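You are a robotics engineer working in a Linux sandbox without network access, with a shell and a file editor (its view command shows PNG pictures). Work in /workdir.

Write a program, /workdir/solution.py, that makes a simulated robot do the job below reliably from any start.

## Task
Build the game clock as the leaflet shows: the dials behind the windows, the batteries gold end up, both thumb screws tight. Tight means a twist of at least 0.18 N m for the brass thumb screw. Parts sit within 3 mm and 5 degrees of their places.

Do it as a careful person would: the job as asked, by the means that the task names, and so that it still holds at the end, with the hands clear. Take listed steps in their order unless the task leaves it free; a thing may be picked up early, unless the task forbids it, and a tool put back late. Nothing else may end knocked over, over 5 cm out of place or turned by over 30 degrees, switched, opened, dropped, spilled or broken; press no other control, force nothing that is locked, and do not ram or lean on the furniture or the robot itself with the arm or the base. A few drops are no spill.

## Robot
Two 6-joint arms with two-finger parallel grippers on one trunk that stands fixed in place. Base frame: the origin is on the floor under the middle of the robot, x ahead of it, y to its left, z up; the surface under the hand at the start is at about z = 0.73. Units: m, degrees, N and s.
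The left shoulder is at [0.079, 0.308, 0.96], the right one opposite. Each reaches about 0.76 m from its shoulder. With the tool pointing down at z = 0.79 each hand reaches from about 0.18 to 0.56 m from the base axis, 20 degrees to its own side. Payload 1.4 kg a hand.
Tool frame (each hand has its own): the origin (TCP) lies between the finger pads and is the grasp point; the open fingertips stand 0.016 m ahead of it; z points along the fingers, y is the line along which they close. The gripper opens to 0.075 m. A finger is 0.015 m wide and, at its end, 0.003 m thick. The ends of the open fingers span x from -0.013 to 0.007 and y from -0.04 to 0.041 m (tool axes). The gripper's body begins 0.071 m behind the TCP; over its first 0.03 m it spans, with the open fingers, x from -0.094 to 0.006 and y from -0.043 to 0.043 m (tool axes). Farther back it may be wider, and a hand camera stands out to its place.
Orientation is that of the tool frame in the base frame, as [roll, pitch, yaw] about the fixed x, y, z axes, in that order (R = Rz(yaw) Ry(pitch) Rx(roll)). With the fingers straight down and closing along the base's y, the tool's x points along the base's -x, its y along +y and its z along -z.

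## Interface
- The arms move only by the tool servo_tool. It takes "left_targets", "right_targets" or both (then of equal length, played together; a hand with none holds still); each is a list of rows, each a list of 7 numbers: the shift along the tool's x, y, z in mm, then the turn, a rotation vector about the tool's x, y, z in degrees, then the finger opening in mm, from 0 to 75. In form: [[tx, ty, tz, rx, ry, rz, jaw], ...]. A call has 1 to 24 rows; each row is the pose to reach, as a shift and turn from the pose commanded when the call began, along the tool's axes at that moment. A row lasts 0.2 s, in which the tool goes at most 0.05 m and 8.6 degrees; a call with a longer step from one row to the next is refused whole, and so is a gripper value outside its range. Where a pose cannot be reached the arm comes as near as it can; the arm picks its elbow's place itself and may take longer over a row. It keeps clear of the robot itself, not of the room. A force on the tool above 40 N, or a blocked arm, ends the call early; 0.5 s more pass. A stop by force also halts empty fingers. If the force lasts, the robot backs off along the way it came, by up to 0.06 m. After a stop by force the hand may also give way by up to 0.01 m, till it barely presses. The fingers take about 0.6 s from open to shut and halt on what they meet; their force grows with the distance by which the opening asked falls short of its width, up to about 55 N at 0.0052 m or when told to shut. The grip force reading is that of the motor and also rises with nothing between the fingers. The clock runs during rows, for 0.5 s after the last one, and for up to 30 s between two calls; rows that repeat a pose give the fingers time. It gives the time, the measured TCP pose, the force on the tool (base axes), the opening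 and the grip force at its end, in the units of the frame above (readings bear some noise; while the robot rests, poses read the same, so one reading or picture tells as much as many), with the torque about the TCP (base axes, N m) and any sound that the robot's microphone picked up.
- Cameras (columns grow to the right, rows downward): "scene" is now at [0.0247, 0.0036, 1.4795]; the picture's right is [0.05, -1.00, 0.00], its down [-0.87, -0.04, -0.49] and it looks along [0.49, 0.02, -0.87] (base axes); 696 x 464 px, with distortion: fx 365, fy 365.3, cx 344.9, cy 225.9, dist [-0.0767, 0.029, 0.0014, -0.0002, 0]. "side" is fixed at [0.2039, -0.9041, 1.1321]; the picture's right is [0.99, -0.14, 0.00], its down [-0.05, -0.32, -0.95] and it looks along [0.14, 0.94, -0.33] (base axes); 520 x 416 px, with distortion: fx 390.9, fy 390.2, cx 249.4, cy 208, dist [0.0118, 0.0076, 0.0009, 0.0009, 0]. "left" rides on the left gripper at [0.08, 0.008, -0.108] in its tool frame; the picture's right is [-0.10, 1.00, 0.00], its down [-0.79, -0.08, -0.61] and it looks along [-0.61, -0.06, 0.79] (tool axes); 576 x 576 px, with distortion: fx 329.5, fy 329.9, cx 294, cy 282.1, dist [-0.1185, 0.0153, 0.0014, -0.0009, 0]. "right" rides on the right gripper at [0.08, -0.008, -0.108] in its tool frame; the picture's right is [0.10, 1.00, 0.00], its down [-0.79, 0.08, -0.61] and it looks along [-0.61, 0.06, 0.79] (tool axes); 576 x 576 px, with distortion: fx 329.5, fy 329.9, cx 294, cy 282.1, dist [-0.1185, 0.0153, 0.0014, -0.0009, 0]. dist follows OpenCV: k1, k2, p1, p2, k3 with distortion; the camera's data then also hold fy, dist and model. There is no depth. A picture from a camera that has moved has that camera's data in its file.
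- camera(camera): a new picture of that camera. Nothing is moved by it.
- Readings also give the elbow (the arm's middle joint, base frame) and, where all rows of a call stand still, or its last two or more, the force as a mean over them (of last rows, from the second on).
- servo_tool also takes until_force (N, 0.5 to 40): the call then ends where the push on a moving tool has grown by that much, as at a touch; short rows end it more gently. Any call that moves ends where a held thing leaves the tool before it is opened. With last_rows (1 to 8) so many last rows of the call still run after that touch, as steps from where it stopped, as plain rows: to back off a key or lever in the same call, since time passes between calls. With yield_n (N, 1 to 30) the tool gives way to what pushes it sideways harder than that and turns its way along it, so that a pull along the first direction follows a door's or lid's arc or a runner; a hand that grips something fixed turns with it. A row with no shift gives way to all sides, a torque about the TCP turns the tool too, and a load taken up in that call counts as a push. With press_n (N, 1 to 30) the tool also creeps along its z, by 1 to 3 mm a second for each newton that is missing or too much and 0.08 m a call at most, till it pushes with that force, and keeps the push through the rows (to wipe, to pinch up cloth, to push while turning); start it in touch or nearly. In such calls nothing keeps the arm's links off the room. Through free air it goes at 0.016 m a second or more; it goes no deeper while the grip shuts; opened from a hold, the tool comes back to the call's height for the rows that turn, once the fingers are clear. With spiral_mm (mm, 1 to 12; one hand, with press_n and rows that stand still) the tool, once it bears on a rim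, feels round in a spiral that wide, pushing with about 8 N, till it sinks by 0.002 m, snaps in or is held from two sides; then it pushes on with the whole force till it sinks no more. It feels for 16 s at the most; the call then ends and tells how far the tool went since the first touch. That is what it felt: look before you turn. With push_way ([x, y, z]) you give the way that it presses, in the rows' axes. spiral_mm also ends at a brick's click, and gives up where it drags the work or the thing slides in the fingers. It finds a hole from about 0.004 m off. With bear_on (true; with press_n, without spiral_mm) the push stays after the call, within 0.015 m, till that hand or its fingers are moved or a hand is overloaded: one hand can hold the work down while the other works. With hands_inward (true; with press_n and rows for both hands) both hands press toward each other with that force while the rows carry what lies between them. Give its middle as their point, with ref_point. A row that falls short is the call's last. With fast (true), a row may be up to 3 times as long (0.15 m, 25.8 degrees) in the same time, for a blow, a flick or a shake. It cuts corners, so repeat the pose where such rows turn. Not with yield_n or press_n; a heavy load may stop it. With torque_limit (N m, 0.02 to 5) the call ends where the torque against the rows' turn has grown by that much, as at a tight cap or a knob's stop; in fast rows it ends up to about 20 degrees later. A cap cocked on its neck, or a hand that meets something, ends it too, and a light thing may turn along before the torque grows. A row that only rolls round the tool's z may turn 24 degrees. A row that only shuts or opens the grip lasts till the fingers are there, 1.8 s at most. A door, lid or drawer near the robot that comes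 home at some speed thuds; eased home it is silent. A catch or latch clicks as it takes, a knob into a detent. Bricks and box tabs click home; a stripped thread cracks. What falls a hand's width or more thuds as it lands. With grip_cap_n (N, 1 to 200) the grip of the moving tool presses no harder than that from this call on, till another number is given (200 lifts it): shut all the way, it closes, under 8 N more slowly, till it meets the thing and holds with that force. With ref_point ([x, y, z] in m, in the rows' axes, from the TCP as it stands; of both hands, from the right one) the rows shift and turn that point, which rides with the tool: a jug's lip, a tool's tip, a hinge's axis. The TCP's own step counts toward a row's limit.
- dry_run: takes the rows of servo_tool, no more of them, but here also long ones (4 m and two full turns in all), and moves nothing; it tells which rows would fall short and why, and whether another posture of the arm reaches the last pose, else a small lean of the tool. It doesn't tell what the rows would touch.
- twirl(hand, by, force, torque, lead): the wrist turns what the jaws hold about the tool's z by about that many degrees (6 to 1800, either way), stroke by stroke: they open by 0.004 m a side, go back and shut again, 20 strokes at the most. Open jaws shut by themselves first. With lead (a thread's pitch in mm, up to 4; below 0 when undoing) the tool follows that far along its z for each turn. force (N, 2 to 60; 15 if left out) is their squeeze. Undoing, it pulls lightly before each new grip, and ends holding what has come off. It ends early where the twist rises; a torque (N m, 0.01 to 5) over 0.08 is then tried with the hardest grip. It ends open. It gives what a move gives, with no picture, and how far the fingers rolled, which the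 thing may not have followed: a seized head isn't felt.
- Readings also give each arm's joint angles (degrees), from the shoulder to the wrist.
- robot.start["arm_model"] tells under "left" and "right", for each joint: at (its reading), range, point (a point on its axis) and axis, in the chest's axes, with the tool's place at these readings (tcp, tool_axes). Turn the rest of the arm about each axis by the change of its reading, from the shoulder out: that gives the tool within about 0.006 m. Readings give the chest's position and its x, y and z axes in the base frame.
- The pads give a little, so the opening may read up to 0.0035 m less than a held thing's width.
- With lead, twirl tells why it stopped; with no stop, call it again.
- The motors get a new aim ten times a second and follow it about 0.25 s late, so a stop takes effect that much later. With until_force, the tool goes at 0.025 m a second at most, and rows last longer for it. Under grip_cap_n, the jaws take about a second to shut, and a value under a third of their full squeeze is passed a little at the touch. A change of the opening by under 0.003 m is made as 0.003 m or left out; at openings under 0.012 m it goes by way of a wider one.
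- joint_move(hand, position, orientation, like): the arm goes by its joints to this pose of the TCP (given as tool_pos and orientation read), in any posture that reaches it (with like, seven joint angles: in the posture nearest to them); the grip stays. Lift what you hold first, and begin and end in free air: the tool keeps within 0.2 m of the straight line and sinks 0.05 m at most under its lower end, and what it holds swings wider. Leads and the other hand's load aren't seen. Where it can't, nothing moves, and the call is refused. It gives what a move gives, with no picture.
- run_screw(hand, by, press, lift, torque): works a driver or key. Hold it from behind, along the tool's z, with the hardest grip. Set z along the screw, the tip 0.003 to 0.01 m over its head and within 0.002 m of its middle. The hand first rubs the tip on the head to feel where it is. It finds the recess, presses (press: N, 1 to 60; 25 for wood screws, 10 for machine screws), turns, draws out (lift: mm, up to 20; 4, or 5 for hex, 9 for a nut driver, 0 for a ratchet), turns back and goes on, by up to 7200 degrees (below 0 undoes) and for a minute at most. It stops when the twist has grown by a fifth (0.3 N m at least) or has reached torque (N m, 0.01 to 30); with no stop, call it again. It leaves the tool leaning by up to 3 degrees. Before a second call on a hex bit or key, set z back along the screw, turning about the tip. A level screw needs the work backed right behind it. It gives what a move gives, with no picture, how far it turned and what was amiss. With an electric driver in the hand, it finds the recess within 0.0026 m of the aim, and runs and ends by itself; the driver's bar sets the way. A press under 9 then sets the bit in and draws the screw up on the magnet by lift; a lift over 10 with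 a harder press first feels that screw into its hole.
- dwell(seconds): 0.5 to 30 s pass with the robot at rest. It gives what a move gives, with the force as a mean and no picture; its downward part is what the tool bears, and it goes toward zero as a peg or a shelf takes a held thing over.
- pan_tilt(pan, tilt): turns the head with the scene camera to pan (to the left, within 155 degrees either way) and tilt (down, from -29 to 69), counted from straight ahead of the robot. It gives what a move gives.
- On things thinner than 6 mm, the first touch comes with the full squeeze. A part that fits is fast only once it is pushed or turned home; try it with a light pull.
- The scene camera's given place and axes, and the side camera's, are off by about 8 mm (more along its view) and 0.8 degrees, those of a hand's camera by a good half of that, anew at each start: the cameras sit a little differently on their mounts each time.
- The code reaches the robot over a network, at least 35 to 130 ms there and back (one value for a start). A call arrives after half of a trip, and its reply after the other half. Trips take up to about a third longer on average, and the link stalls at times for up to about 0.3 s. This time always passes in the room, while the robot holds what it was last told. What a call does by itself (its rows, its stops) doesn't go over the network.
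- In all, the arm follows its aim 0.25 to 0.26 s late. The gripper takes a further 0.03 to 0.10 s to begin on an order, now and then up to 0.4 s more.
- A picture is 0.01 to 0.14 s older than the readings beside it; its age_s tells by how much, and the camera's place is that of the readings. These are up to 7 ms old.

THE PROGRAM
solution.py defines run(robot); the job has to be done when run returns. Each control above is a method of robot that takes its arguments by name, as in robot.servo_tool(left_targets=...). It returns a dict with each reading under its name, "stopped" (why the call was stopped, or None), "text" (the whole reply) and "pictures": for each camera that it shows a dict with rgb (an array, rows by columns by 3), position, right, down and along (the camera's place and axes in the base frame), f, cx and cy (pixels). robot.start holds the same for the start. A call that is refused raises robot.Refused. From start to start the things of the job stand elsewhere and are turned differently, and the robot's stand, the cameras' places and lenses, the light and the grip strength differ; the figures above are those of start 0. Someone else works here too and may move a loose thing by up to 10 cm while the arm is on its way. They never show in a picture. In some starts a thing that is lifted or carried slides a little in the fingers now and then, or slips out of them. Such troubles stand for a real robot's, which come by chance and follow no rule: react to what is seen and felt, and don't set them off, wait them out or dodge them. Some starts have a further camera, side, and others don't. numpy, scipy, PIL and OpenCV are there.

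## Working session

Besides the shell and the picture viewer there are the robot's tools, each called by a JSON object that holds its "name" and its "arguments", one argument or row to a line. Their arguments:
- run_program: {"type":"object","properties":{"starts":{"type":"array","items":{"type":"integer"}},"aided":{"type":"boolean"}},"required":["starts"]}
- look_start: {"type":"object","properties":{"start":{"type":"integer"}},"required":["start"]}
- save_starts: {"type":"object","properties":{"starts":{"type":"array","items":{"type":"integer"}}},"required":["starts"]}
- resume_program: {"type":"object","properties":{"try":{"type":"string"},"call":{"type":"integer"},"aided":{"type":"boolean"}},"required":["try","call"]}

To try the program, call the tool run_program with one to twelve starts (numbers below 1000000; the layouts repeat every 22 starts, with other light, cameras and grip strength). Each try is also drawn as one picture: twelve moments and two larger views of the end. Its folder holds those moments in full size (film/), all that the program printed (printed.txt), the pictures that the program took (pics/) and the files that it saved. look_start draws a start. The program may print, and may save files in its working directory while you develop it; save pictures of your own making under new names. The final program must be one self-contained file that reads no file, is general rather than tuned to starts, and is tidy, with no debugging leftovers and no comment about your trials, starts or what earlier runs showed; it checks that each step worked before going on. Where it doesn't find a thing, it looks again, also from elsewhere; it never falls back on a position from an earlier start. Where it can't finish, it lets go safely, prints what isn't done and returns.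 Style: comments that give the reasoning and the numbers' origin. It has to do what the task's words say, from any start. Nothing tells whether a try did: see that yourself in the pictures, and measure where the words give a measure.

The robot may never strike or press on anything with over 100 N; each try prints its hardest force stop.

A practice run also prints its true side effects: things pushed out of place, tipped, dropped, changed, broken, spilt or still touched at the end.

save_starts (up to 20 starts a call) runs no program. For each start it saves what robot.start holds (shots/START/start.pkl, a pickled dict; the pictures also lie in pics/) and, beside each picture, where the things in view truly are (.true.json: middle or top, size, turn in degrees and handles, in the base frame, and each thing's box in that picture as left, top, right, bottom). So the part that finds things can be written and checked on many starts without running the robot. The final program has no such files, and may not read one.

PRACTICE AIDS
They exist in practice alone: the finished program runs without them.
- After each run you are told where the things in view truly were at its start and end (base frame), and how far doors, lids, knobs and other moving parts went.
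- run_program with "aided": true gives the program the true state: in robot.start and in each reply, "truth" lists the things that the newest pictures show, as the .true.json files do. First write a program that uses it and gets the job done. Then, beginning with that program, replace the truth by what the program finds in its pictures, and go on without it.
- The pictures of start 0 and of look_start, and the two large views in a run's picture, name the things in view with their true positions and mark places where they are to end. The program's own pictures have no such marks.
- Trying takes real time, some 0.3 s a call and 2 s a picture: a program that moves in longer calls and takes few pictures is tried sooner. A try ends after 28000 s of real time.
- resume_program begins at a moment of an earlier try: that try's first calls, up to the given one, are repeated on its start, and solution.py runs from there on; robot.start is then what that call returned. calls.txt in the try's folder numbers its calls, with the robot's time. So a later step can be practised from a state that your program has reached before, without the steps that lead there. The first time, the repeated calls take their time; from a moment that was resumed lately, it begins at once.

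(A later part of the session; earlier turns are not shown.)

{"name": "run_program", "arguments": {
  "starts": [16,17,18,20,21,3,5,8,12,14,10,1]
}}

```text
start 16: the program ran to its end; ended at 1415 s after 738 calls; force stops 0; side effects: none; picture: runs/035_start16/film.png
truly, at the start (base frame, m): wooden clock case middle [0.635, 0.153, 0.782], turned -177.0 degrees; clear dial pane middle [0.587, 0.442, 0.778], turned -94.0 degrees; clock movement middle [0.368, 0.264, 0.768], turned -79.0 degrees; blue battery middle [0.567, 0.313, 0.755], turned 42.0 degrees; black clock plunger middle [0.371, 0.625, 0.75], turned 81.0 degrees; clock movement middle [0.475, 0.016, 0.768], turned -86.0 degrees; blue battery middle [0.393, -0.209, 0.755], turned 171.0 degrees; white clock plunger middle [0.468, -0.145, 0.75], turned -76.0 degrees; orange rocker bar middle [0.505, 0.283, 0.734], turned 98.0 degrees; wooden clock top middle [0.624, -0.051, 0.745], turned -60.0 degrees; brass thumb screw middle [0.462, 0.606, 0.739], turned 86.0 degrees; brass thumb screw middle [0.488, -0.08, 0.739], turned 10.0 degrees; small parts holder middle [0.41, -0.08, 0.741], turned -90.0 degrees; rocker rest middle [0.445, 0.22, 0.736], turned -90.0 degrees; small parts holder middle [0.41, 0.52, 0.741], turned -90.0 degrees; pane holder middle [0.588, 0.442, 0.74], turned -94.0 degrees
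truly, at the end (base frame, m): wooden clock case middle [0.435, 0.374, 0.782], turned -132.0 degrees; clear dial pane middle [0.414, 0.394, 0.785], turned -132.0 degrees; clock movement middle [0.456, 0.412, 0.784], turned -132.0 degrees; blue battery middle [0.478, 0.393, 0.801], turned -21.0 degrees; black clock plunger middle [0.464, 0.405, 0.85], turned -159.0 degrees; clock movement middle [0.398, 0.35, 0.784], turned -132.0 degrees; blue battery middle [0.42, 0.329, 0.801], turned -180.0 degrees; white clock plunger middle [0.406, 0.342, 0.85], turned -41.0 degrees; orange rocker bar middle [0.435, 0.374, 0.826], turned 46.0 degrees; wooden clock top middle [0.435, 0.373, 0.843], turned 48.0 degrees; brass thumb screw middle [0.371, 0.304, 0.841], turned 120.0 degrees; brass thumb screw middle [0.499, 0.445, 0.841], turned 86.0 degrees; small parts holder middle [0.41, 0.52, 0.741], turned -90.0 degrees
1x the case is not where it was. | 1x The clock is built; its screws took 0.32 and 0.27 N m.

start 17: the program ran to its end; ended at 1223 s after 619 calls; force stops 0; side effects: none; picture: runs/035_start17/film.png
truly, at the start (base frame, m): wooden clock case middle [0.522, -0.059, 0.782], turned -82.0 degrees; clear dial pane middle [0.601, 0.211, 0.778], turned -117.0 degrees; clock movement middle [0.486, 0.175, 0.768], turned 131.0 degrees; blue battery middle [0.471, 0.388, 0.755], turned 146.0 degrees; black clock plunger middle [0.336, 0.423, 0.75], turned 140.0 degrees; clock movement middle [0.615, -0.223, 0.768], turned 14.0 degrees; blue battery middle [0.423, -0.365, 0.755], turned 25.0 degrees; white clock plunger middle [0.443, -0.227, 0.75], turned 120.0 degrees; orange rocker bar middle [0.641, -0.113, 0.734], turned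 86.0 degrees; wooden clock top middle [0.569, -0.354, 0.745], turned -169.0 degrees; brass thumb screw middle [0.412, 0.109, 0.739], turned 156.0 degrees; brass thumb screw middle [0.447, -0.449, 0.739], turned 41.0 degrees; small parts holder middle [0.36, -0.33, 0.741], turned -90.0 degrees; small parts holder middle [0.36, 0.27, 0.741], turned -90.0 degrees; rocker rest middle [0.395, -0.03, 0.736], turned -90.0 degrees
truly, at the end (base frame, m): wooden clock case middle [0.391, -0.142, 0.782], turned -16.0 degrees; clear dial pane middle [0.382, -0.17, 0.785], turned 164.0 degrees; clock movement middle [0.347, -0.141, 0.784], turned -16.0 degrees; blue battery middle [0.437, -0.136, 0.801], turned -41.0 degrees; black clock plunger middle [0.35, -0.131, 0.85], turned 73.0 degrees; clock movement middle [0.429, -0.165, 0.784], turned -16.0 degrees; blue battery middle [0.355, -0.112, 0.801], turned 11.0 degrees; white clock plunger middle [0.432, -0.155, 0.85], turned -32.0 degrees; orange rocker bar middle [0.391, -0.143, 0.826], turned -16.0 degrees; wooden clock top middle [0.391, -0.143, 0.843], turned 164.0 degrees; brass thumb screw middle [0.3, -0.116, 0.841], turned -173.0 degrees; brass thumb screw middle [0.482, -0.169, 0.841], turned -110.0 degrees; small parts holder middle [0.36, 0.27, 0.741], turned -90.0 degrees; small parts holder middle [0.36, -0.33, 0.741], turned -90.0 degrees
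1x The clock is built; its screws took 0.28 and 0.26 N m.

start 18: the program ran to its end; ended at 1879 s after 897 calls; force stops 0; side effects: none; picture: runs/035_start18/film.png
truly, at the start (base frame, m): wooden clock case middle [0.556, -0.051, 0.782], turned 83.0 degrees; clear dial pane middle [0.538, 0.205, 0.778], turned -80.0 degrees; clock movement middle [0.72, -0.04, 0.768], turned -138.0 degrees; blue battery middle [0.466, 0.263, 0.755], turned -26.0 degrees; black clock plunger middle [0.423, 0.334, 0.75], turned 18.0 degrees; clock movement middle [0.489, -0.229, 0.768], turned 90.0 degrees; blue battery middle [0.366, -0.144, 0.755], turned 57.0 degrees; white clock plunger middle [0.463, -0.598, 0.75], turned 25.0 degrees; orange rocker bar middle [0.417, 0.064, 0.734], turned -12.0 degrees; wooden clock top middle [0.631, -0.322, 0.745], turned -86.0 degrees; brass thumb screw middle [0.348, 0.243, 0.739], turned 61.0 degrees; brass thumb screw middle [0.457, -0.365, 0.742], turned 92.0 degrees; small parts holder middle [0.41, 0.22, 0.741], turned -90.0 degrees; small parts holder middle [0.41, -0.38, 0.741], turned -90.0 degrees; rocker rest middle [0.445, -0.08, 0.736], turned -90.0 degrees; pane holder middle [0.539, 0.206, 0.74], turned -80.0 degrees
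truly, at the end (base frame, m): wooden clock case middle [0.371, 0.01, 0.782], turned 88.0 degrees; clear dial pane middle [0.399, 0.008, 0.785], turned -92.0 degrees; clock movement middle [0.383, 0.052, 0.784], turned 88.0 degrees; blue battery middle [0.351, -0.032, 0.801], turned -51.0 degrees; black clock plunger middle [0.369, -0.034, 0.85], turned 20.0 degrees; clock movement middle [0.38, -0.034, 0.784], turned 88.0 degrees; blue battery middle [0.353, 0.053, 0.801], turned 127.0 degrees; white clock plunger middle [0.372, 0.053, 0.85], turned 138.0 degrees; orange rocker bar middle [0.371, 0.01, 0.826], turned -92.0 degrees; wooden clock top middle [0.371, 0.01, 0.843], turned -92.0 degrees; brass thumb screw middle [0.369, -0.085, 0.841], turned -152.0 degrees; brass thumb screw middle [0.375, 0.104, 0.857], turned 97.0 degrees; small parts holder middle [0.41, 0.22, 0.741], turned -90.0 degrees; small parts holder middle [0.41, -0.38, 0.741], turned -90.0 degrees
1x the screw lies otherwise than it seemed. | 2x a screw does not get tight. | 10x no hand can get at a screw to turn it. | 1x Giving up on tightening screw 2.

start 20: the program ran to its end; ended at 1409 s after 681 calls; force stops 0; side effects: none; picture: runs/035_start20/film.png
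truly, at the start (base frame, m): wooden clock case middle [0.597, -0.03, 0.782], turned 67.0 degrees; clear dial pane middle [0.581, 0.313, 0.778], turned -61.0 degrees; clock movement middle [0.503, 0.145, 0.768], turned -101.0 degrees; blue battery middle [0.376, 0.238, 0.755], turned 66.0 degrees; black clock plunger middle [0.671, 0.135, 0.75], turned -125.0 degrees; clock movement middle [0.482, -0.311, 0.768], turned 84.0 degrees; blue battery middle [0.556, -0.283, 0.755], turned 69.0 degrees; white clock plunger middle [0.394, -0.163, 0.75], turned 89.0 degrees; orange rocker bar middle [0.483, -0.119, 0.734], turned -96.0 degrees; wooden clock top middle [0.699, -0.276, 0.745], turned -164.0 degrees; brass thumb screw middle [0.581, 0.178, 0.739], turned 17.0 degrees; brass thumb screw middle [0.421, -0.097, 0.739], turned -66.0 degrees; small parts holder middle [0.41, -0.28, 0.741], turned -90.0 degrees; rocker rest middle [0.445, 0.02, 0.736], turned -90.0 degrees; small parts holder middle [0.412, 0.197, 0.741], turned -91.0 degrees; pane holder middle [0.582, 0.313, 0.74], turned -61.0 degrees
truly, at the end (base frame, m): wooden clock case middle [0.38, -0.018, 0.782], turned -89.0 degrees; clear dial pane middle [0.351, -0.018, 0.785], turned -89.0 degrees; clock movement middle [0.367, 0.025, 0.784], turned -89.0 degrees; blue battery middle [0.399, -0.061, 0.801], turned 131.0 degrees; black clock plunger middle [0.379, 0.025, 0.85], turned 142.0 degrees; clock movement middle [0.368, -0.061, 0.784], turned -90.0 degrees; blue battery middle [0.399, 0.026, 0.801], turned 136.0 degrees; white clock plunger middle [0.38, -0.061, 0.85], turned 100.0 degrees; orange rocker bar middle [0.379, -0.018, 0.826], turned -90.0 degrees; wooden clock top middle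 [0.38, -0.018, 0.843], turned -90.0 degrees; brass thumb screw middle [0.38, -0.113, 0.841], turned 173.0 degrees; brass thumb screw middle [0.379, 0.077, 0.841], turned 166.0 degrees; small parts holder middle [0.41, -0.28, 0.741], turned -90.0 degrees; small parts holder middle [0.412, 0.197, 0.741], turned -91.0 degrees
1x the case is not where it was. | 1x the screw lies otherwise than it seemed. | 1x The clock is built; its screws took 0.27 and 0.26 N m.

start 21: the program ran to its end; ended at 1309 s after 645 calls; force stops 0; side effects: none; picture: runs/035_start21/film.png
truly, at the start (base frame, m): wooden clock case middle [0.536, 0.331, 0.782], turned 155.0 degrees; clear dial pane middle [0.561, 0.601, 0.778], turned -91.0 degrees; clock movement middle [0.326, 0.76, 0.768], turned -69.0 degrees; blue battery middle [0.645, 0.455, 0.755], turned 123.0 degrees; black clock plunger middle [0.457, 0.467, 0.75], turned 78.0 degrees; clock movement middle [0.287, 0.248, 0.768], turned 84.0 degrees; blue battery middle [0.505, -0.146, 0.755], turned 30.0 degrees; white clock plunger middle [0.568, 0.195, 0.75], turned 62.0 degrees; orange rocker bar middle [0.314, 0.444, 0.734], turned 40.0 degrees; wooden clock top middle [0.424, 0.038, 0.745], turned -88.0 degrees; brass thumb screw middle [0.518, 0.454, 0.739], turned 15.0 degrees; brass thumb screw middle [0.357, 0.214, 0.739], turned -121.0 degrees; small parts holder middle [0.31, 0.02, 0.741], turned -90.0 degrees; rocker rest middle [0.345, 0.32, 0.736], turned -90.0 degrees; small parts holder middle [0.31, 0.62, 0.741], turned -90.0 degrees
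truly, at the end (base frame, m): wooden clock case middle [0.477, 0.286, 0.782], turned -89.0 degrees; clear dial pane middle [0.448, 0.285, 0.785], turned 91.0 degrees; clock movement middle [0.466, 0.242, 0.784], turned -89.0 degrees; black clock plunger middle [0.477, 0.329, 0.85], turned -175.0 degrees; clock movement middle [0.464, 0.328, 0.784], turned -89.0 degrees; blue battery middle [0.496, 0.329, 0.801], turned 83.0 degrees; white clock plunger middle [0.477, 0.242, 0.85], turned 64.0 degrees; orange rocker bar middle [0.476, 0.286, 0.826], turned 91.0 degrees; wooden clock top middle [0.477, 0.286, 0.843], turned -89.0 degrees; brass thumb screw middle [0.476, 0.381, 0.841], turned 99.0 degrees; brass thumb screw middle [0.478, 0.191, 0.841], turned 96.0 degrees; small parts holder middle [0.31, 0.62, 0.741], turned -90.0 degrees; rocker rest middle [0.345, 0.32, 0.736], turned -90.0 degrees
1x The clock is built; its screws took 0.28 and 0.30 N m.

start 3: the program ran to its end; ended at 1607 s after 786 calls; force stops 0; side effects: none; picture: runs/035_start3/film.png
truly, at the start (base frame, m): wooden clock case middle [0.508, 0.263, 0.782], turned -171.0 degrees; clear dial pane middle [0.525, 0.548, 0.778], turned -84.0 degrees; clock movement middle [0.214, 0.256, 0.768], turned 139.0 degrees; blue battery middle [0.263, 0.435, 0.755], turned 70.0 degrees; black clock plunger middle [0.364, 0.335, 0.75], turned 86.0 degrees; clock movement middle [0.314, -0.222, 0.768], turned -97.0 degrees; blue battery middle [0.364, 0.251, 0.755], turned -81.0 degrees; white clock plunger middle [0.213, 0.031, 0.75], turned -130.0 degrees; orange rocker bar middle [0.282, 0.126, 0.734], turned -109.0 degrees; wooden clock top middle [0.502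, 0.055, 0.745], turned 52.0 degrees; brass thumb screw middle [0.343, 0.517, 0.739], turned -139.0 degrees; brass thumb screw middle [0.347, 0.009, 0.739], turned 133.0 degrees; small parts holder middle [0.26, -0.03, 0.741], turned -90.0 degrees; rocker rest middle [0.295, 0.27, 0.736], turned -90.0 degrees; small parts holder middle [0.26, 0.57, 0.741], turned -90.0 degrees
truly, at the end (base frame, m): wooden clock case middle [0.473, 0.303, 0.782], turned 79.0 degrees; clear dial pane middle [0.5, 0.297, 0.785], turned -101.0 degrees; clock movement middle [0.492, 0.343, 0.784], turned 79.0 degrees; blue battery middle [0.462, 0.349, 0.801], turned -7.0 degrees; black clock plunger middle [0.464, 0.261, 0.85], turned -60.0 degrees; clock movement middle [0.474, 0.259, 0.784], turned 79.0 degrees; blue battery middle [0.446, 0.264, 0.801], turned -145.0 degrees; white clock plunger middle [0.48, 0.345, 0.85], turned 43.0 degrees; orange rocker bar middle [0.473, 0.303, 0.826], turned 80.0 degrees; wooden clock top middle [0.472, 0.303, 0.843], turned -101.0 degrees; brass thumb screw middle [0.49, 0.396, 0.841], turned 163.0 degrees; brass thumb screw middle [0.455, 0.21, 0.841], turned 157.0 degrees; small parts holder middle [0.26, 0.57, 0.741], turned -90.0 degrees; rocker rest middle [0.295, 0.27, 0.736], turned -90.0 degrees
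1x the left arm was stopped: out of reach. | 1x the screw lies otherwise than it seemed. | 2x the screw does not go in. | 1x The clock is built; its screws took 0.27 and 0.26 N m.

start 5: the program ran to its end; ended at 583 s after 297 calls; force stops 0; side effects: none; picture: runs/035_start5/film.png
truly, at the start (base frame, m): wooden clock case middle [0.561, 0.127, 0.782], turned 104.0 degrees; clear dial pane middle [0.623, 0.365, 0.778], turned -92.0 degrees; clock movement middle [0.433, 0.594, 0.768], turned -3.0 degrees; blue battery middle [0.505, 0.269, 0.755], turned -180.0 degrees; black clock plunger middle [0.56, 0.307, 0.75], turned 124.0 degrees; clock movement middle [0.503, -0.136, 0.768], turned -43.0 degrees; blue battery middle [0.458, -0.235, 0.755], turned 179.0 degrees; white clock plunger middle [0.354, -0.03, 0.75], turned 41.0 degrees; orange rocker bar middle [0.405, 0.26, 0.734], turned -40.0 degrees; wooden clock top middle [0.731, -0.146, 0.745], turned 91.0 degrees; brass thumb screw middle [0.358, 0.397, 0.739], turned -100.0 degrees; brass thumb screw middle [0.365, -0.165, 0.739], turned -76.0 degrees; small parts holder middle [0.41, -0.18, 0.741], turned -90.0 degrees; small parts holder middle [0.41, 0.42, 0.741], turned -90.0 degrees; rocker rest middle [0.445, 0.12, 0.736], turned -90.0 degrees; pane holder middle [0.624, 0.365, 0.74], turned -92.0 degrees
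truly, at the end (base frame, m): wooden clock case middle [0.37, 0.172, 0.782], turned 87.0 degrees; clear dial pane middle [0.398, 0.171, 0.785], turned 87.0 degrees; clock movement middle [0.38, 0.128, 0.784], turned 87.0 degrees; blue battery middle [0.505, 0.269, 0.755], turned -180.0 degrees; black clock plunger middle [0.56, 0.307, 0.75], turned 124.0 degrees; clock movement middle [0.383, 0.214, 0.784], turned 87.0 degrees; blue battery middle [0.458, -0.235, 0.755], turned 179.0 degrees; white clock plunger middle [0.354, -0.03, 0.75], turned 41.0 degrees; orange rocker bar middle [0.371, 0.172, 0.826], turned -92.0 degrees; wooden clock top middle [0.731, -0.146, 0.745], turned 91.0 degrees; brass thumb screw middle [0.358, 0.397, 0.739], turned -100.0 degrees; brass thumb screw middle [0.365, -0.165, 0.739], turned -76.0 degrees; rocker rest middle [0.445, 0.12, 0.736], turned -90.0 degrees; small parts holder middle [0.41, 0.42, 0.741], turned -90.0 degrees; pane holder middle [0.641, 0.363, 0.74], turned -112.0 degrees; small parts holder middle [0.41, -0.18, 0.741], turned -90.0 degrees
/workdir/dev/sol.py:498: RuntimeWarning: invalid value encountered in cast
  u = np.clip(pixels[..., 0] + 0.5, 0, image.shape[1] - 1).astype(int)
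/workdir/dev/sol.py:499: RuntimeWarning: invalid value encountered in cast
  v = np.clip(pixels[..., 1] + 0.5, 0, image.shape[0] - 1).astype(int)
1x the rocker lies otherwise than it seemed. | 1x the hand does not get down to the case. | 1x the pane lies otherwise than it seemed. | 1x CRASH

start 8: the program ran to its end; ended at 1613 s after 809 calls; force stops 0; side effects: none; picture: runs/035_start8/film.png
truly, at the start (base frame, m): wooden clock case middle [0.511, 0.194, 0.782], turned 122.0 degrees; clear dial pane middle [0.528, 0.43, 0.778], turned -87.0 degrees; clock movement middle [0.364, 0.641, 0.768], turned 87.0 degrees; blue battery middle [0.215, 0.395, 0.755], turned -110.0 degrees; black clock plunger middle [0.355, 0.554, 0.75], turned 90.0 degrees; clock movement middle [0.478, -0.291, 0.768], turned -49.0 degrees; blue battery middle [0.215, -0.172, 0.755], turned -66.0 degrees; white clock plunger middle [0.433, -0.055, 0.75], turned 79.0 degrees; orange rocker bar middle [0.329, 0.005, 0.734], turned -18.0 degrees; wooden clock top middle [0.522, -0.08, 0.745], turned -84.0 degrees; brass thumb screw middle [0.37, 0.309, 0.739], turned 111.0 degrees; brass thumb screw middle [0.232, -0.106, 0.739], turned 103.0 degrees; rocker rest middle [0.295, 0.17, 0.736], turned -90.0 degrees; small parts holder middle [0.27, -0.16, 0.741], turned -87.0 degrees; small parts holder middle [0.26, 0.47, 0.741], turned -90.0 degrees; pane holder middle [0.529, 0.43, 0.74], turned -87.0 degrees
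truly, at the end (base frame, m): wooden clock case middle [0.425, 0.167, 0.782], turned 47.0 degrees; clear dial pane middle [0.445, 0.147, 0.785], turned 47.0 degrees; clock movement middle [0.403, 0.128, 0.784], turned 46.0 degrees; blue battery middle [0.44, 0.211, 0.801], turned -148.0 degrees; black clock plunger middle [0.395, 0.136, 0.85], turned 81.0 degrees; clock movement middle [0.461, 0.191, 0.784], turned 47.0 degrees; blue battery middle [0.381, 0.149, 0.801], turned 47.0 degrees; white clock plunger middle [0.454, 0.198, 0.85], turned 143.0 degrees; orange rocker bar middle [0.425, 0.167, 0.826], turned 49.0 degrees; wooden clock top middle [0.425, 0.167, 0.843], turned -133.0 degrees; brass thumb screw middle [0.49, 0.236, 0.841], turned 67.0 degrees; brass thumb screw middle [0.36, 0.097, 0.841], turned -143.0 degrees; small parts holder middle [0.26, 0.47, 0.741], turned -90.0 degrees; small parts holder middle [0.271, -0.159, 0.741], turned -87.0 degrees
1x the screw does not go in. | 1x the case is not where it was. | 1x The clock is built; its screws took 0.32 and 0.29 N m.

start 12: the program ran to its end; ended at 2019 s after 1116 calls; force stops 0; side effects: none; picture: runs/035_start12/film.png
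truly, at the start (base frame, m): wooden clock case middle [0.609, 0.195, 0.782], turned 85.0 degrees; clear dial pane middle [0.558, 0.42, 0.778], turned -102.0 degrees; clock movement middle [0.461, 0.462, 0.768], turned 163.0 degrees; blue battery middle [0.376, 0.568, 0.755], turned 8.0 degrees; black clock plunger middle [0.47, 0.306, 0.75], turned -110.0 degrees; clock movement middle [0.497, 0.127, 0.768], turned -82.0 degrees; blue battery middle [0.443, 0.218, 0.755], turned 111.0 degrees; white clock plunger middle [0.451, -0.11, 0.75], turned -82.0 degrees; orange rocker bar middle [0.415, -0.019, 0.734], turned 140.0 degrees; wooden clock top middle [0.536, -0.176, 0.745], turned 80.0 degrees; brass thumb screw middle [0.532, 0.27, 0.739], turned -21.0 degrees; brass thumb screw middle [0.596, 0.02, 0.739], turned 89.0 degrees; rocker rest middle [0.345, 0.12, 0.736], turned -90.0 degrees; small parts holder middle [0.31, 0.42, 0.741], turned -90.0 degrees; small parts holder middle [0.31, -0.18, 0.741], turned -90.0 degrees; pane holder middle [0.559, 0.42, 0.74], turned -102.0 degrees
truly, at the end (base frame, m): wooden clock case middle [0.335, 0.004, 0.782], turned 15.0 degrees; clear dial pane middle [0.343, -0.023, 0.785], turned -165.0 degrees; clock movement middle [0.297, -0.017, 0.784], turned 15.0 degrees; blue battery middle [0.289, 0.012, 0.801], turned 162.0 degrees; black clock plunger middle [0.294, -0.007, 0.85], turned -155.0 degrees; clock movement middle [0.38, 0.004, 0.784], turned 15.0 degrees; blue battery middle [0.372, 0.033, 0.801], turned 124.0 degrees; white clock plunger middle [0.245, -0.466, 0.742], turned -25.0 degrees; orange rocker bar middle [0.336, 0.004, 0.826], turned -165.0 degrees; wooden clock top middle [0.336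, 0.004, 0.843], turned 15.0 degrees; brass thumb screw middle [0.532, 0.27, 0.739], turned -21.0 degrees; brass thumb screw middle [0.596, 0.02, 0.739], turned 89.0 degrees; small parts holder middle [0.31, 0.42, 0.741], turned -90.0 degrees; small parts holder middle [0.31, -0.18, 0.741], turned -90.0 degrees
1x the white plunger is not where it was. | 10x not found: white plunger. | 1x there is no way to bring the white plunger to its place. | 1x Giving up on the white plunger (part 9).

start 14: the program ran to its end; ended at 996 s after 584 calls; force stops 0; side effects: none; picture: runs/035_start14/film.png
truly, at the start (base frame, m): wooden clock case middle [0.546, 0.032, 0.782], turned -79.0 degrees; clear dial pane middle [0.496, 0.299, 0.778], turned -115.0 degrees; clock movement middle [0.455, 0.487, 0.768], turned -63.0 degrees; blue battery middle [0.355, 0.513, 0.755], turned 120.0 degrees; black clock plunger middle [0.374, 0.283, 0.75], turned -167.0 degrees; clock movement middle [0.484, -0.26, 0.768], turned 33.0 degrees; blue battery middle [0.201, -0.263, 0.755], turned 161.0 degrees; white clock plunger middle [0.399, 0.07, 0.75], turned 77.0 degrees; orange rocker bar middle [0.369, 0.159, 0.734], turned 22.0 degrees; wooden clock top middle [0.327, -0.098, 0.745], turned 175.0 degrees; brass thumb screw middle [0.461, 0.038, 0.739], turned -47.0 degrees; brass thumb screw middle [0.199, -0.2, 0.739], turned 139.0 degrees; small parts holder middle [0.26, 0.32, 0.741], turned -90.0 degrees; rocker rest middle [0.295, 0.02, 0.736], turned -90.0 degrees; pane holder middle [0.496, 0.298, 0.74], turned -115.0 degrees; small parts holder middle [0.26, -0.28, 0.741], turned -90.0 degrees
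truly, at the end (base frame, m): wooden clock case middle [0.228, 0.121, 0.782], turned -90.0 degrees; clear dial pane middle [0.2, 0.121, 0.785], turned 90.0 degrees; clock movement middle [0.218, 0.164, 0.784], turned -89.0 degrees; blue battery middle [0.248, 0.164, 0.801], turned 171.0 degrees; black clock plunger middle [0.229, 0.164, 0.85], turned -169.0 degrees; clock movement middle [0.219, 0.078, 0.784], turned -90.0 degrees; blue battery middle [0.248, 0.078, 0.801], turned 77.0 degrees; white clock plunger middle [0.229, 0.078, 0.85], turned 37.0 degrees; orange rocker bar middle [0.228, 0.121, 0.826], turned -90.0 degrees; wooden clock top middle [0.229, 0.121, 0.843], turned 90.0 degrees; brass thumb screw middle [0.228, 0.216, 0.847], turned -37.0 degrees; brass thumb screw middle [0.199, -0.2, 0.739], turned 139.0 degrees; small parts holder middle [0.26, 0.32, 0.741], turned -90.0 degrees; small parts holder middle [0.26, -0.28, 0.741], turned -90.0 degrees
2x the case is not where it was. | 12x the left arm was stopped: out of reach. | 1x Giving up on the screw (part 11).

start 10: the program ran to its end; ended at 1298 s after 648 calls; force stops 0; side effects: none; picture: runs/035_start10/film.png
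truly, at the start (base frame, m): wooden clock case middle [0.553, -0.079, 0.782], turned -101.0 degrees; clear dial pane middle [0.552, 0.215, 0.778], turned -86.0 degrees; clock movement middle [0.46, 0.247, 0.768], turned -37.0 degrees; blue battery middle [0.449, 0.32, 0.755], turned 82.0 degrees; black clock plunger middle [0.257, -0.156, 0.75], turned -70.0 degrees; clock movement middle [0.624, -0.325, 0.768], turned 0.0 degrees; blue battery middle [0.339, -0.185, 0.755], turned 167.0 degrees; white clock plunger middle [0.316, -0.268, 0.75], turned 30.0 degrees; orange rocker bar middle [0.455, 0.084, 0.734], turned 71.0 degrees; wooden clock top middle [0.496, -0.326, 0.745], turned -93.0 degrees; brass thumb screw middle [0.427, -0.025, 0.739], turned 18.0 degrees; brass thumb screw middle [0.417, -0.331, 0.739], turned 4.0 degrees; rocker rest middle [0.345, -0.08, 0.736], turned -90.0 degrees; small parts holder middle [0.31, 0.22, 0.741], turned -90.0 degrees; small parts holder middle [0.31, -0.38, 0.741], turned -90.0 degrees; pane holder middle [0.553, 0.215, 0.74], turned -86.0 degrees
truly, at the end (base frame, m): wooden clock case middle [0.344, 0.075, 0.782], turned 43.0 degrees; clear dial pane middle [0.364, 0.054, 0.785], turned 43.0 degrees; clock movement middle [0.32, 0.038, 0.784], turned 43.0 degrees; blue battery middle [0.3, 0.06, 0.801], turned 65.0 degrees; black clock plunger middle [0.313, 0.046, 0.85], turned 153.0 degrees; clock movement middle [0.383, 0.097, 0.784], turned 43.0 degrees; blue battery middle [0.362, 0.119, 0.801], turned 176.0 degrees; white clock plunger middle [0.375, 0.105, 0.85], turned -49.0 degrees; orange rocker bar middle [0.344, 0.075, 0.826], turned 43.0 degrees; wooden clock top middle [0.344, 0.075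, 0.843], turned -137.0 degrees; brass thumb screw middle [0.414, 0.14, 0.841], turned -67.0 degrees; brass thumb screw middle [0.275, 0.01, 0.841], turned -100.0 degrees; small parts holder middle [0.31, -0.38, 0.741], turned -90.0 degrees; small parts holder middle [0.31, 0.22, 0.741], turned -90.0 degrees
1x the screw lies otherwise than it seemed. | 1x The clock is built; its screws took 0.29 and 0.26 N m.

start 1: the program ran to its end; ended at 1423 s after 704 calls; force stops 0; side effects: none; picture: runs/035_start1/film.png
truly, at the start (base frame, m): wooden clock case middle [0.631, -0.053, 0.782], turned -97.0 degrees; clear dial pane middle [0.535, 0.236, 0.778], turned -95.0 degrees; clock movement middle [0.46, 0.304, 0.768], turned -105.0 degrees; blue battery middle [0.471, 0.049, 0.755], turned -71.0 degrees; black clock plunger middle [0.447, 0.503, 0.75], turned 54.0 degrees; clock movement middle [0.439, -0.462, 0.768], turned 77.0 degrees; blue battery middle [0.348, -0.138, 0.755], turned -77.0 degrees; white clock plunger middle [0.491, -0.012, 0.75], turned -121.0 degrees; orange rocker bar middle [0.54, -0.303, 0.734], turned -114.0 degrees; wooden clock top middle [0.669, -0.347, 0.745], turned -92.0 degrees; brass thumb screw middle [0.326, 0.119, 0.739], turned 149.0 degrees; brass thumb screw middle [0.4, -0.156, 0.739], turned -175.0 degrees; small parts holder middle [0.36, 0.27, 0.741], turned -90.0 degrees; small parts holder middle [0.36, -0.33, 0.741], turned -90.0 degrees; rocker rest middle [0.395, -0.03, 0.736], turned -90.0 degrees; pane holder middle [0.536, 0.236, 0.74], turned -95.0 degrees
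truly, at the end (base frame, m): wooden clock case middle [0.319, -0.02, 0.782], turned -89.0 degrees; clear dial pane middle [0.29, -0.019, 0.785], turned -89.0 degrees; clock movement middle [0.306, 0.023, 0.784], turned -89.0 degrees; blue battery middle [0.338, -0.062, 0.801], turned 3.0 degrees; black clock plunger middle [0.317, 0.024, 0.85], turned -106.0 degrees; clock movement middle [0.307, -0.063, 0.784], turned -89.0 degrees; blue battery middle [0.337, 0.024, 0.801], turned -105.0 degrees; white clock plunger middle [0.319, -0.062, 0.85], turned -178.0 degrees; orange rocker bar middle [0.318, -0.02, 0.826], turned -89.0 degrees; wooden clock top middle [0.318, -0.019, 0.843], turned -89.0 degrees; brass thumb screw middle [0.317, 0.075, 0.841], turned 42.0 degrees; brass thumb screw middle [0.32, -0.115, 0.841], turned -155.0 degrees; small parts holder middle [0.36, -0.33, 0.741], turned -90.0 degrees; small parts holder middle [0.36, 0.27, 0.741], turned -90.0 degrees
1x the case is not where it was. | 1x The clock is built; its screws took 0.26 and 0.28 N m.
```

```bash
cd /workdir/runs; tail -22 035_start5/log.txt | cut -c1-170; echo; grep -n "== the screw (part 11)" 035_start18/log.txt; awk '/== the screw \(part 11\)/{f=1} f' 035_start18/log.txt | cut -c1-190 | grep -v "^  screw " | head -50
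```

```text
    return f"the {todo[0].kind} (part {self.seats.index(todo[0]) + 1})", lambda: self.install(todo[0])
                                                                                 ~~~~~~~~~~~~^^^^^^^^^
  File "/workdir/dev/sol.py", line 2713, in install
    self.planner.plan(t, *self.planner.puts(t, seat, self.world.case.pose())) for t in things]
    ~~~~~~~~~~~~~~~~~^^^^^^^^^^^^^^^^^^^^^^^^^^^^^^^^^^^^^^^^^^^^^^^^^^^^^^^^
  File "/workdir/dev/sol.py", line 2040, in plan
    starts, picks = self.holding(thing) if thing.root() else self.picks(thing, thing.pose())
                                                             ~~~~~~~~~~^^^^^^^^^^^^^^^^^^^^^
  File "/workdir/dev/sol.py", line 1963, in picks
    costs = self.stances(tools, grips.opening, world.obstacles(thing, *gone) + inside + list(ghosts), cost=cost)
  File "/workdir/dev/sol.py", line 1948, in stances
    clear = hand.clearance(q, width[some], scene=scene, cap=0.012, alone=True)
  File "/workdir/dev/sol.py", line 1455, in clearance
    aside = np.maximum(world.ground.at(world.ground.free, points) - radii, height - 0.3)
                       ~~~~~~~~~~~~~~~^^^^^^^^^^^^^^^^^^^^^^^^^^^
  File "/workdir/dev/sol.py", line 1358, in at
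    return lookup(layer, (points[..., 1::-1] - self.CORNER[::-1]) / self.CELL)
  File "/workdir/dev/sol.py", line 500, in lookup
    return image[v, u]
           ~~~~~^^^^^^
IndexError: index -9223372036854775808 is out of bounds for axis 0 with size 140
CRASH

232:== the screw (part 11) | call 450 look 124 t 823 cpu 138
236:== the screw (part 11) | call 458 look 125 t 841 cpu 139
== the screw (part 11) | call 450 look 124 t 823 cpu 138
screw right cost 3.2 5 tilt 44/50 skew 0 t 787.8
  look 0 True False [-4.8, -4.5, 21.0, 37.7, 154.8, 44.9]
Trouble: the screw lies otherwise than it seemed.
== the screw (part 11) | call 458 look 125 t 841 cpu 139
screw right cost 2.4 20 tilt 3/70 skew 0 t 840.8
  look 0 True False [-0.7, -0.1, 0.4, -0.3, 0.7, 0.8]
  look 1 True False [-0.8, -0.1, 0.5, -0.3, 0.7, 0.9]
  look 2 False False [-0.8, -0.1, 0.5, -0.3, 0.7, 0.9]
  miss [0.4, 0.4, 0.6, -0.3, 0.1, 0.0]
  width 22.3 of 23.6, 51 N
  hold False False case False [0.0, 0.0, 0.0, 0.0, 0.0, 0.0]
  hold False False case True [0.0, 0.0, 0.0, 0.0, 0.0, 0.0]
  hold False False case True [0.0, 0.0, 0.0, 0.0, 0.0, 0.0]
  peck 0 mouth 8.9 drop 0.0 [-0.3, -0.1, -1.4, 0.1, 0.4, 0.0]
  hold False False case True [0.0, 0.0, 0.0, 0.0, 0.0, 0.0]
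  depth [-0.2, -1.3, -0.8, -0.2, 0.1, 0.0]
  seated False False 0 [-0.0, 0.0, -0.0, 0.0, 0.0, 0.0]
  seated True False 3 [-2.1, 3.1, -3.9, -2.9, -1.9, 0.0]
== tightening screw 1 | call 487 look 134 t 886 cpu 143
twirl right tilt 0 stroke 150 t 881.6
  twists [0.   0.   0.13 0.2  0.24 0.26 0.19 0.19 0.19 0.2  0.32 0.25 0.32 0.33] 0.06
  turned 2222
== tightening screw 2 | call 589 look 152 t 1136 cpu 150
twirl left tilt 0 stroke 150 t 891.2
  turned 3450
Trouble: a screw does not get tight.
== checking the screw | call 724 look 180 t 1473 cpu 159
  seated True False 3 [-2.9, -0.7, -2.2, 0.6, -2.7, 0.0]
== tightening screw 2 | call 725 look 181 t 1473 cpu 159
twirl left tilt 0 stroke 150 t 1473.2
  turned 3450
Trouble: a screw does not get tight.
== tightening screw 2 | call 859 look 208 t 1802 cpu 169
Trouble: no hand can get at a screw to turn it.
== tightening screw 2 | call 863 look 209 t 1809 cpu 170
Trouble: no hand can get at a screw to turn it.
== tightening screw 2 | call 867 look 210 t 1816 cpu 171
Trouble: no hand can get at a screw to turn it.
== tightening screw 2 | call 871 look 211 t 1824 cpu 171
Trouble: no hand can get at a screw to turn it.
== tightening screw 2 | call 874 look 212 t 1830 cpu 172
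Trouble: no hand can get at a screw to turn it.
== tightening screw 2 | call 878 look 213 t 1839 cpu 172
Trouble: no hand can get at a screw to turn it.
== tightening screw 2 | call 881 look 214 t 1845 cpu 173
Trouble: no hand can get at a screw to turn it.
== tightening screw 2 | call 885 look 215 t 1853 cpu 174
Trouble: no hand can get at a screw to turn it.
== tightening screw 2 | call 888 look 216 t 1860 cpu 174
```

```bash
cd /workdir/runs; awk '/== the screw \(part 11\)/{f=1} f' 035_start14/log.txt | cut -c1-220 | head -14; echo; awk '/== the white plunger/{f=1} f' 035_start12/log.txt | cut -c1-200 | head -40; grep -n "^site\|^shove" 035*/log.txt | cut -c1-150
```

```text
== the screw (part 11) | call 471 look 128 t 798 cpu 108
screw left cost 12.9 None tilt 54/31 skew 0 t 797.5
  look 0 True False [0.1, 0.0, 0.3, -0.1, 0.0, 0.6]
  look 1 True False [0.1, 0.1, 0.3, 0.4, 0.0, 0.6]
Trouble: the left arm was stopped: out of reach.
== the screw (part 11) | call 482 look 130 t 820 cpu 111
screw left cost 15.8 None tilt 54/31 skew 0 t 820.2
  look 0 True False [0.0, -0.1, 0.1, -0.2, 0.0, -0.0]
  anchor [1.4, -2.0, 1.2, 0.2, 0.0, -0.2]
  look 1 True False [-0.0, -0.0, 0.0, 0.0, 0.0, -0.0]
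Trouble: the left arm was stopped: out of reach.
== the screw (part 11) | call 491 look 132 t 836 cpu 115
screw left cost 18.8 None tilt 54/31 skew 0 t 835.6
  look 0 True False [-0.0, -0.0, 0.1, -0.1, 0.0, 0.1]

== the white plunger (part 9) | call 364 look 99 t 628 cpu 91
white plunger right cost 0.1 0 tilt 11/10 skew 0 t 594.5
  look 0 True False [0.0, -0.0, -0.0, 0.0, -0.0, -0.0]
  look 1 False False [0.0, -0.0, -0.0, 0.0, -0.0, -0.0]
Trouble: the white plunger is not where it was.
== the white plunger (part 9) | call 377 look 102 t 653 cpu 94
Trouble: not found: white plunger.
== the white plunger (part 9) | call 451 look 121 t 794 cpu 106
Trouble: not found: white plunger.
== the white plunger (part 9) | call 522 look 139 t 926 cpu 118
Trouble: there is no way to bring the white plunger to its place.
== the white plunger (part 9) | call 553 look 148 t 984 cpu 125
Trouble: not found: white plunger.
== the white plunger (part 9) | call 620 look 166 t 1102 cpu 134
Trouble: not found: white plunger.
== the white plunger (part 9) | call 690 look 184 t 1236 cpu 145
  anchor [-0.7, -0.6, 1.9, 0.2, -0.0, 0.1]
  anchor [-1.5, 1.8, 0.5, -0.4, -0.3, -0.0]
Trouble: not found: white plunger.
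== the white plunger (part 9) | call 759 look 202 t 1357 cpu 155
Trouble: not found: white plunger.
== the white plunger (part 9) | call 831 look 220 t 1490 cpu 166
  anchor [-1.6, 0.0, 1.3, -0.1, -0.1, 0.0]
Trouble: not found: white plunger.
== the white plunger (part 9) | call 901 look 238 t 1620 cpu 176
  anchor [0.2, 0.6, -2.0, -0.3, -0.1, -0.1]
Trouble: not found: white plunger.
== the white plunger (part 9) | call 972 look 256 t 1756 cpu 188
Trouble: not found: white plunger.
== the white plunger (part 9) | call 1042 look 274 t 1878 cpu 199
Trouble: not found: white plunger.
Giving up on the white plunger (part 9).
Not done: the white plunger is not in; the screw is not in; the screw is not in
== end | call 1116 look 292 t 1996 cpu 209
035_start1/log.txt:21:site (array([ 0.32, -0.02]), -90, ['battery', 'screw']) [19.5 19.5 70.4]
035_start10/log.txt:22:site (array([0.34, 0.06]), 45, ['rocker']) [16.6 15.5 57.4]
035_start12/log.txt:20:site (array([0.34, 0.  ]), 15, ['rocker']) [  14.7   14.1 1067.4]
035_start14/log.txt:24:site (array([0.22, 0.12]), -90, []) [22.8 22.8 58.1]
035_start16/log.txt:26:site (array([0.44, 0.36]), -135, ['movement', 'rocker']) [38.2 37.6 76.3]
035_start17/log.txt:23:site (array([ 0.4 , -0.14]), -15, []) [31.1 31.1 63.7]
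035_start17/log.txt:95:shove rocker right [ 647. -108.  734.] by [-68.  18.   0.] tilt 40
035_start18/log.txt:20:shove rocker left [424.  76. 735.] by [ 35. -20.   0.] tilt 0
035_start18/log.txt:22:shove screw right [ 474. -353.  742.] by [35. 61.  0.] tilt 0
035_start18/log.txt:24:site (array([0.38, 0.02]), 90, ['rocker']) [25.1 24.3 56.3]
035_start20/log.txt:20:site (array([ 0.38, -0.02]), -90, ['screw']) [  26.7   26.7 1062.7]
035_start21/log.txt:21:site (array([0.46, 0.28]), -90, []) [54.4 52.7 62.9]
035_start3/log.txt:21:site (array([0.46, 0.3 ]), 75, []) [12.1 12.1 28.2]
035_start5/log.txt:24:site (array([0.36, 0.18]), 90, ['rocker']) [36.8 36.2 57.6]
035_start5/log.txt:30:site (array([0.36, 0.18]), 90, ['rocker']) [42.6 41.2 61.8]
035_start5/log.txt:59:site (array([0.36, 0.18]), 90, []) [29.9 29.9 56.1]
035_start8/log.txt:22:shove screw right [ 221. -107.  738.] by [  0. 100.   0.] tilt 12
035_start8/log.txt:25:site (array([0.42, 0.16]), 45, []) [14.5 12.7 31.8]
```

```bash
cd /workdir; wc -l src/*.py; ls runs | tail -30
```

```text
    35 src/00_head.py
    75 src/10_geometry.py
    56 src/20_kinematics.py
   138 src/30_shapes.py
   104 src/35_parts.py
   328 src/40_vision.py
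   115 src/45_arm.py
   439 src/50_world.py
    52 src/55_ground.py
   303 src/60_motion.py
   102 src/65_looking.py
   111 src/70_grips.py
   315 src/75_planning.py
   321 src/80_handling.py
   346 src/85_job.py
  2840 total
032_start6
032_start7
032_start8
032_start9
033_start11
033_start12
033_start14
033_start16
033_start17
033_start18
033_start19
033_start20
033_start21
033_start3
033_start6
033_start9
034_start10
034_start4
035_start1
035_start10
035_start12
035_start14
035_start16
035_start17
035_start18
035_start20
035_start21
035_start3
035_start5
035_start8
```

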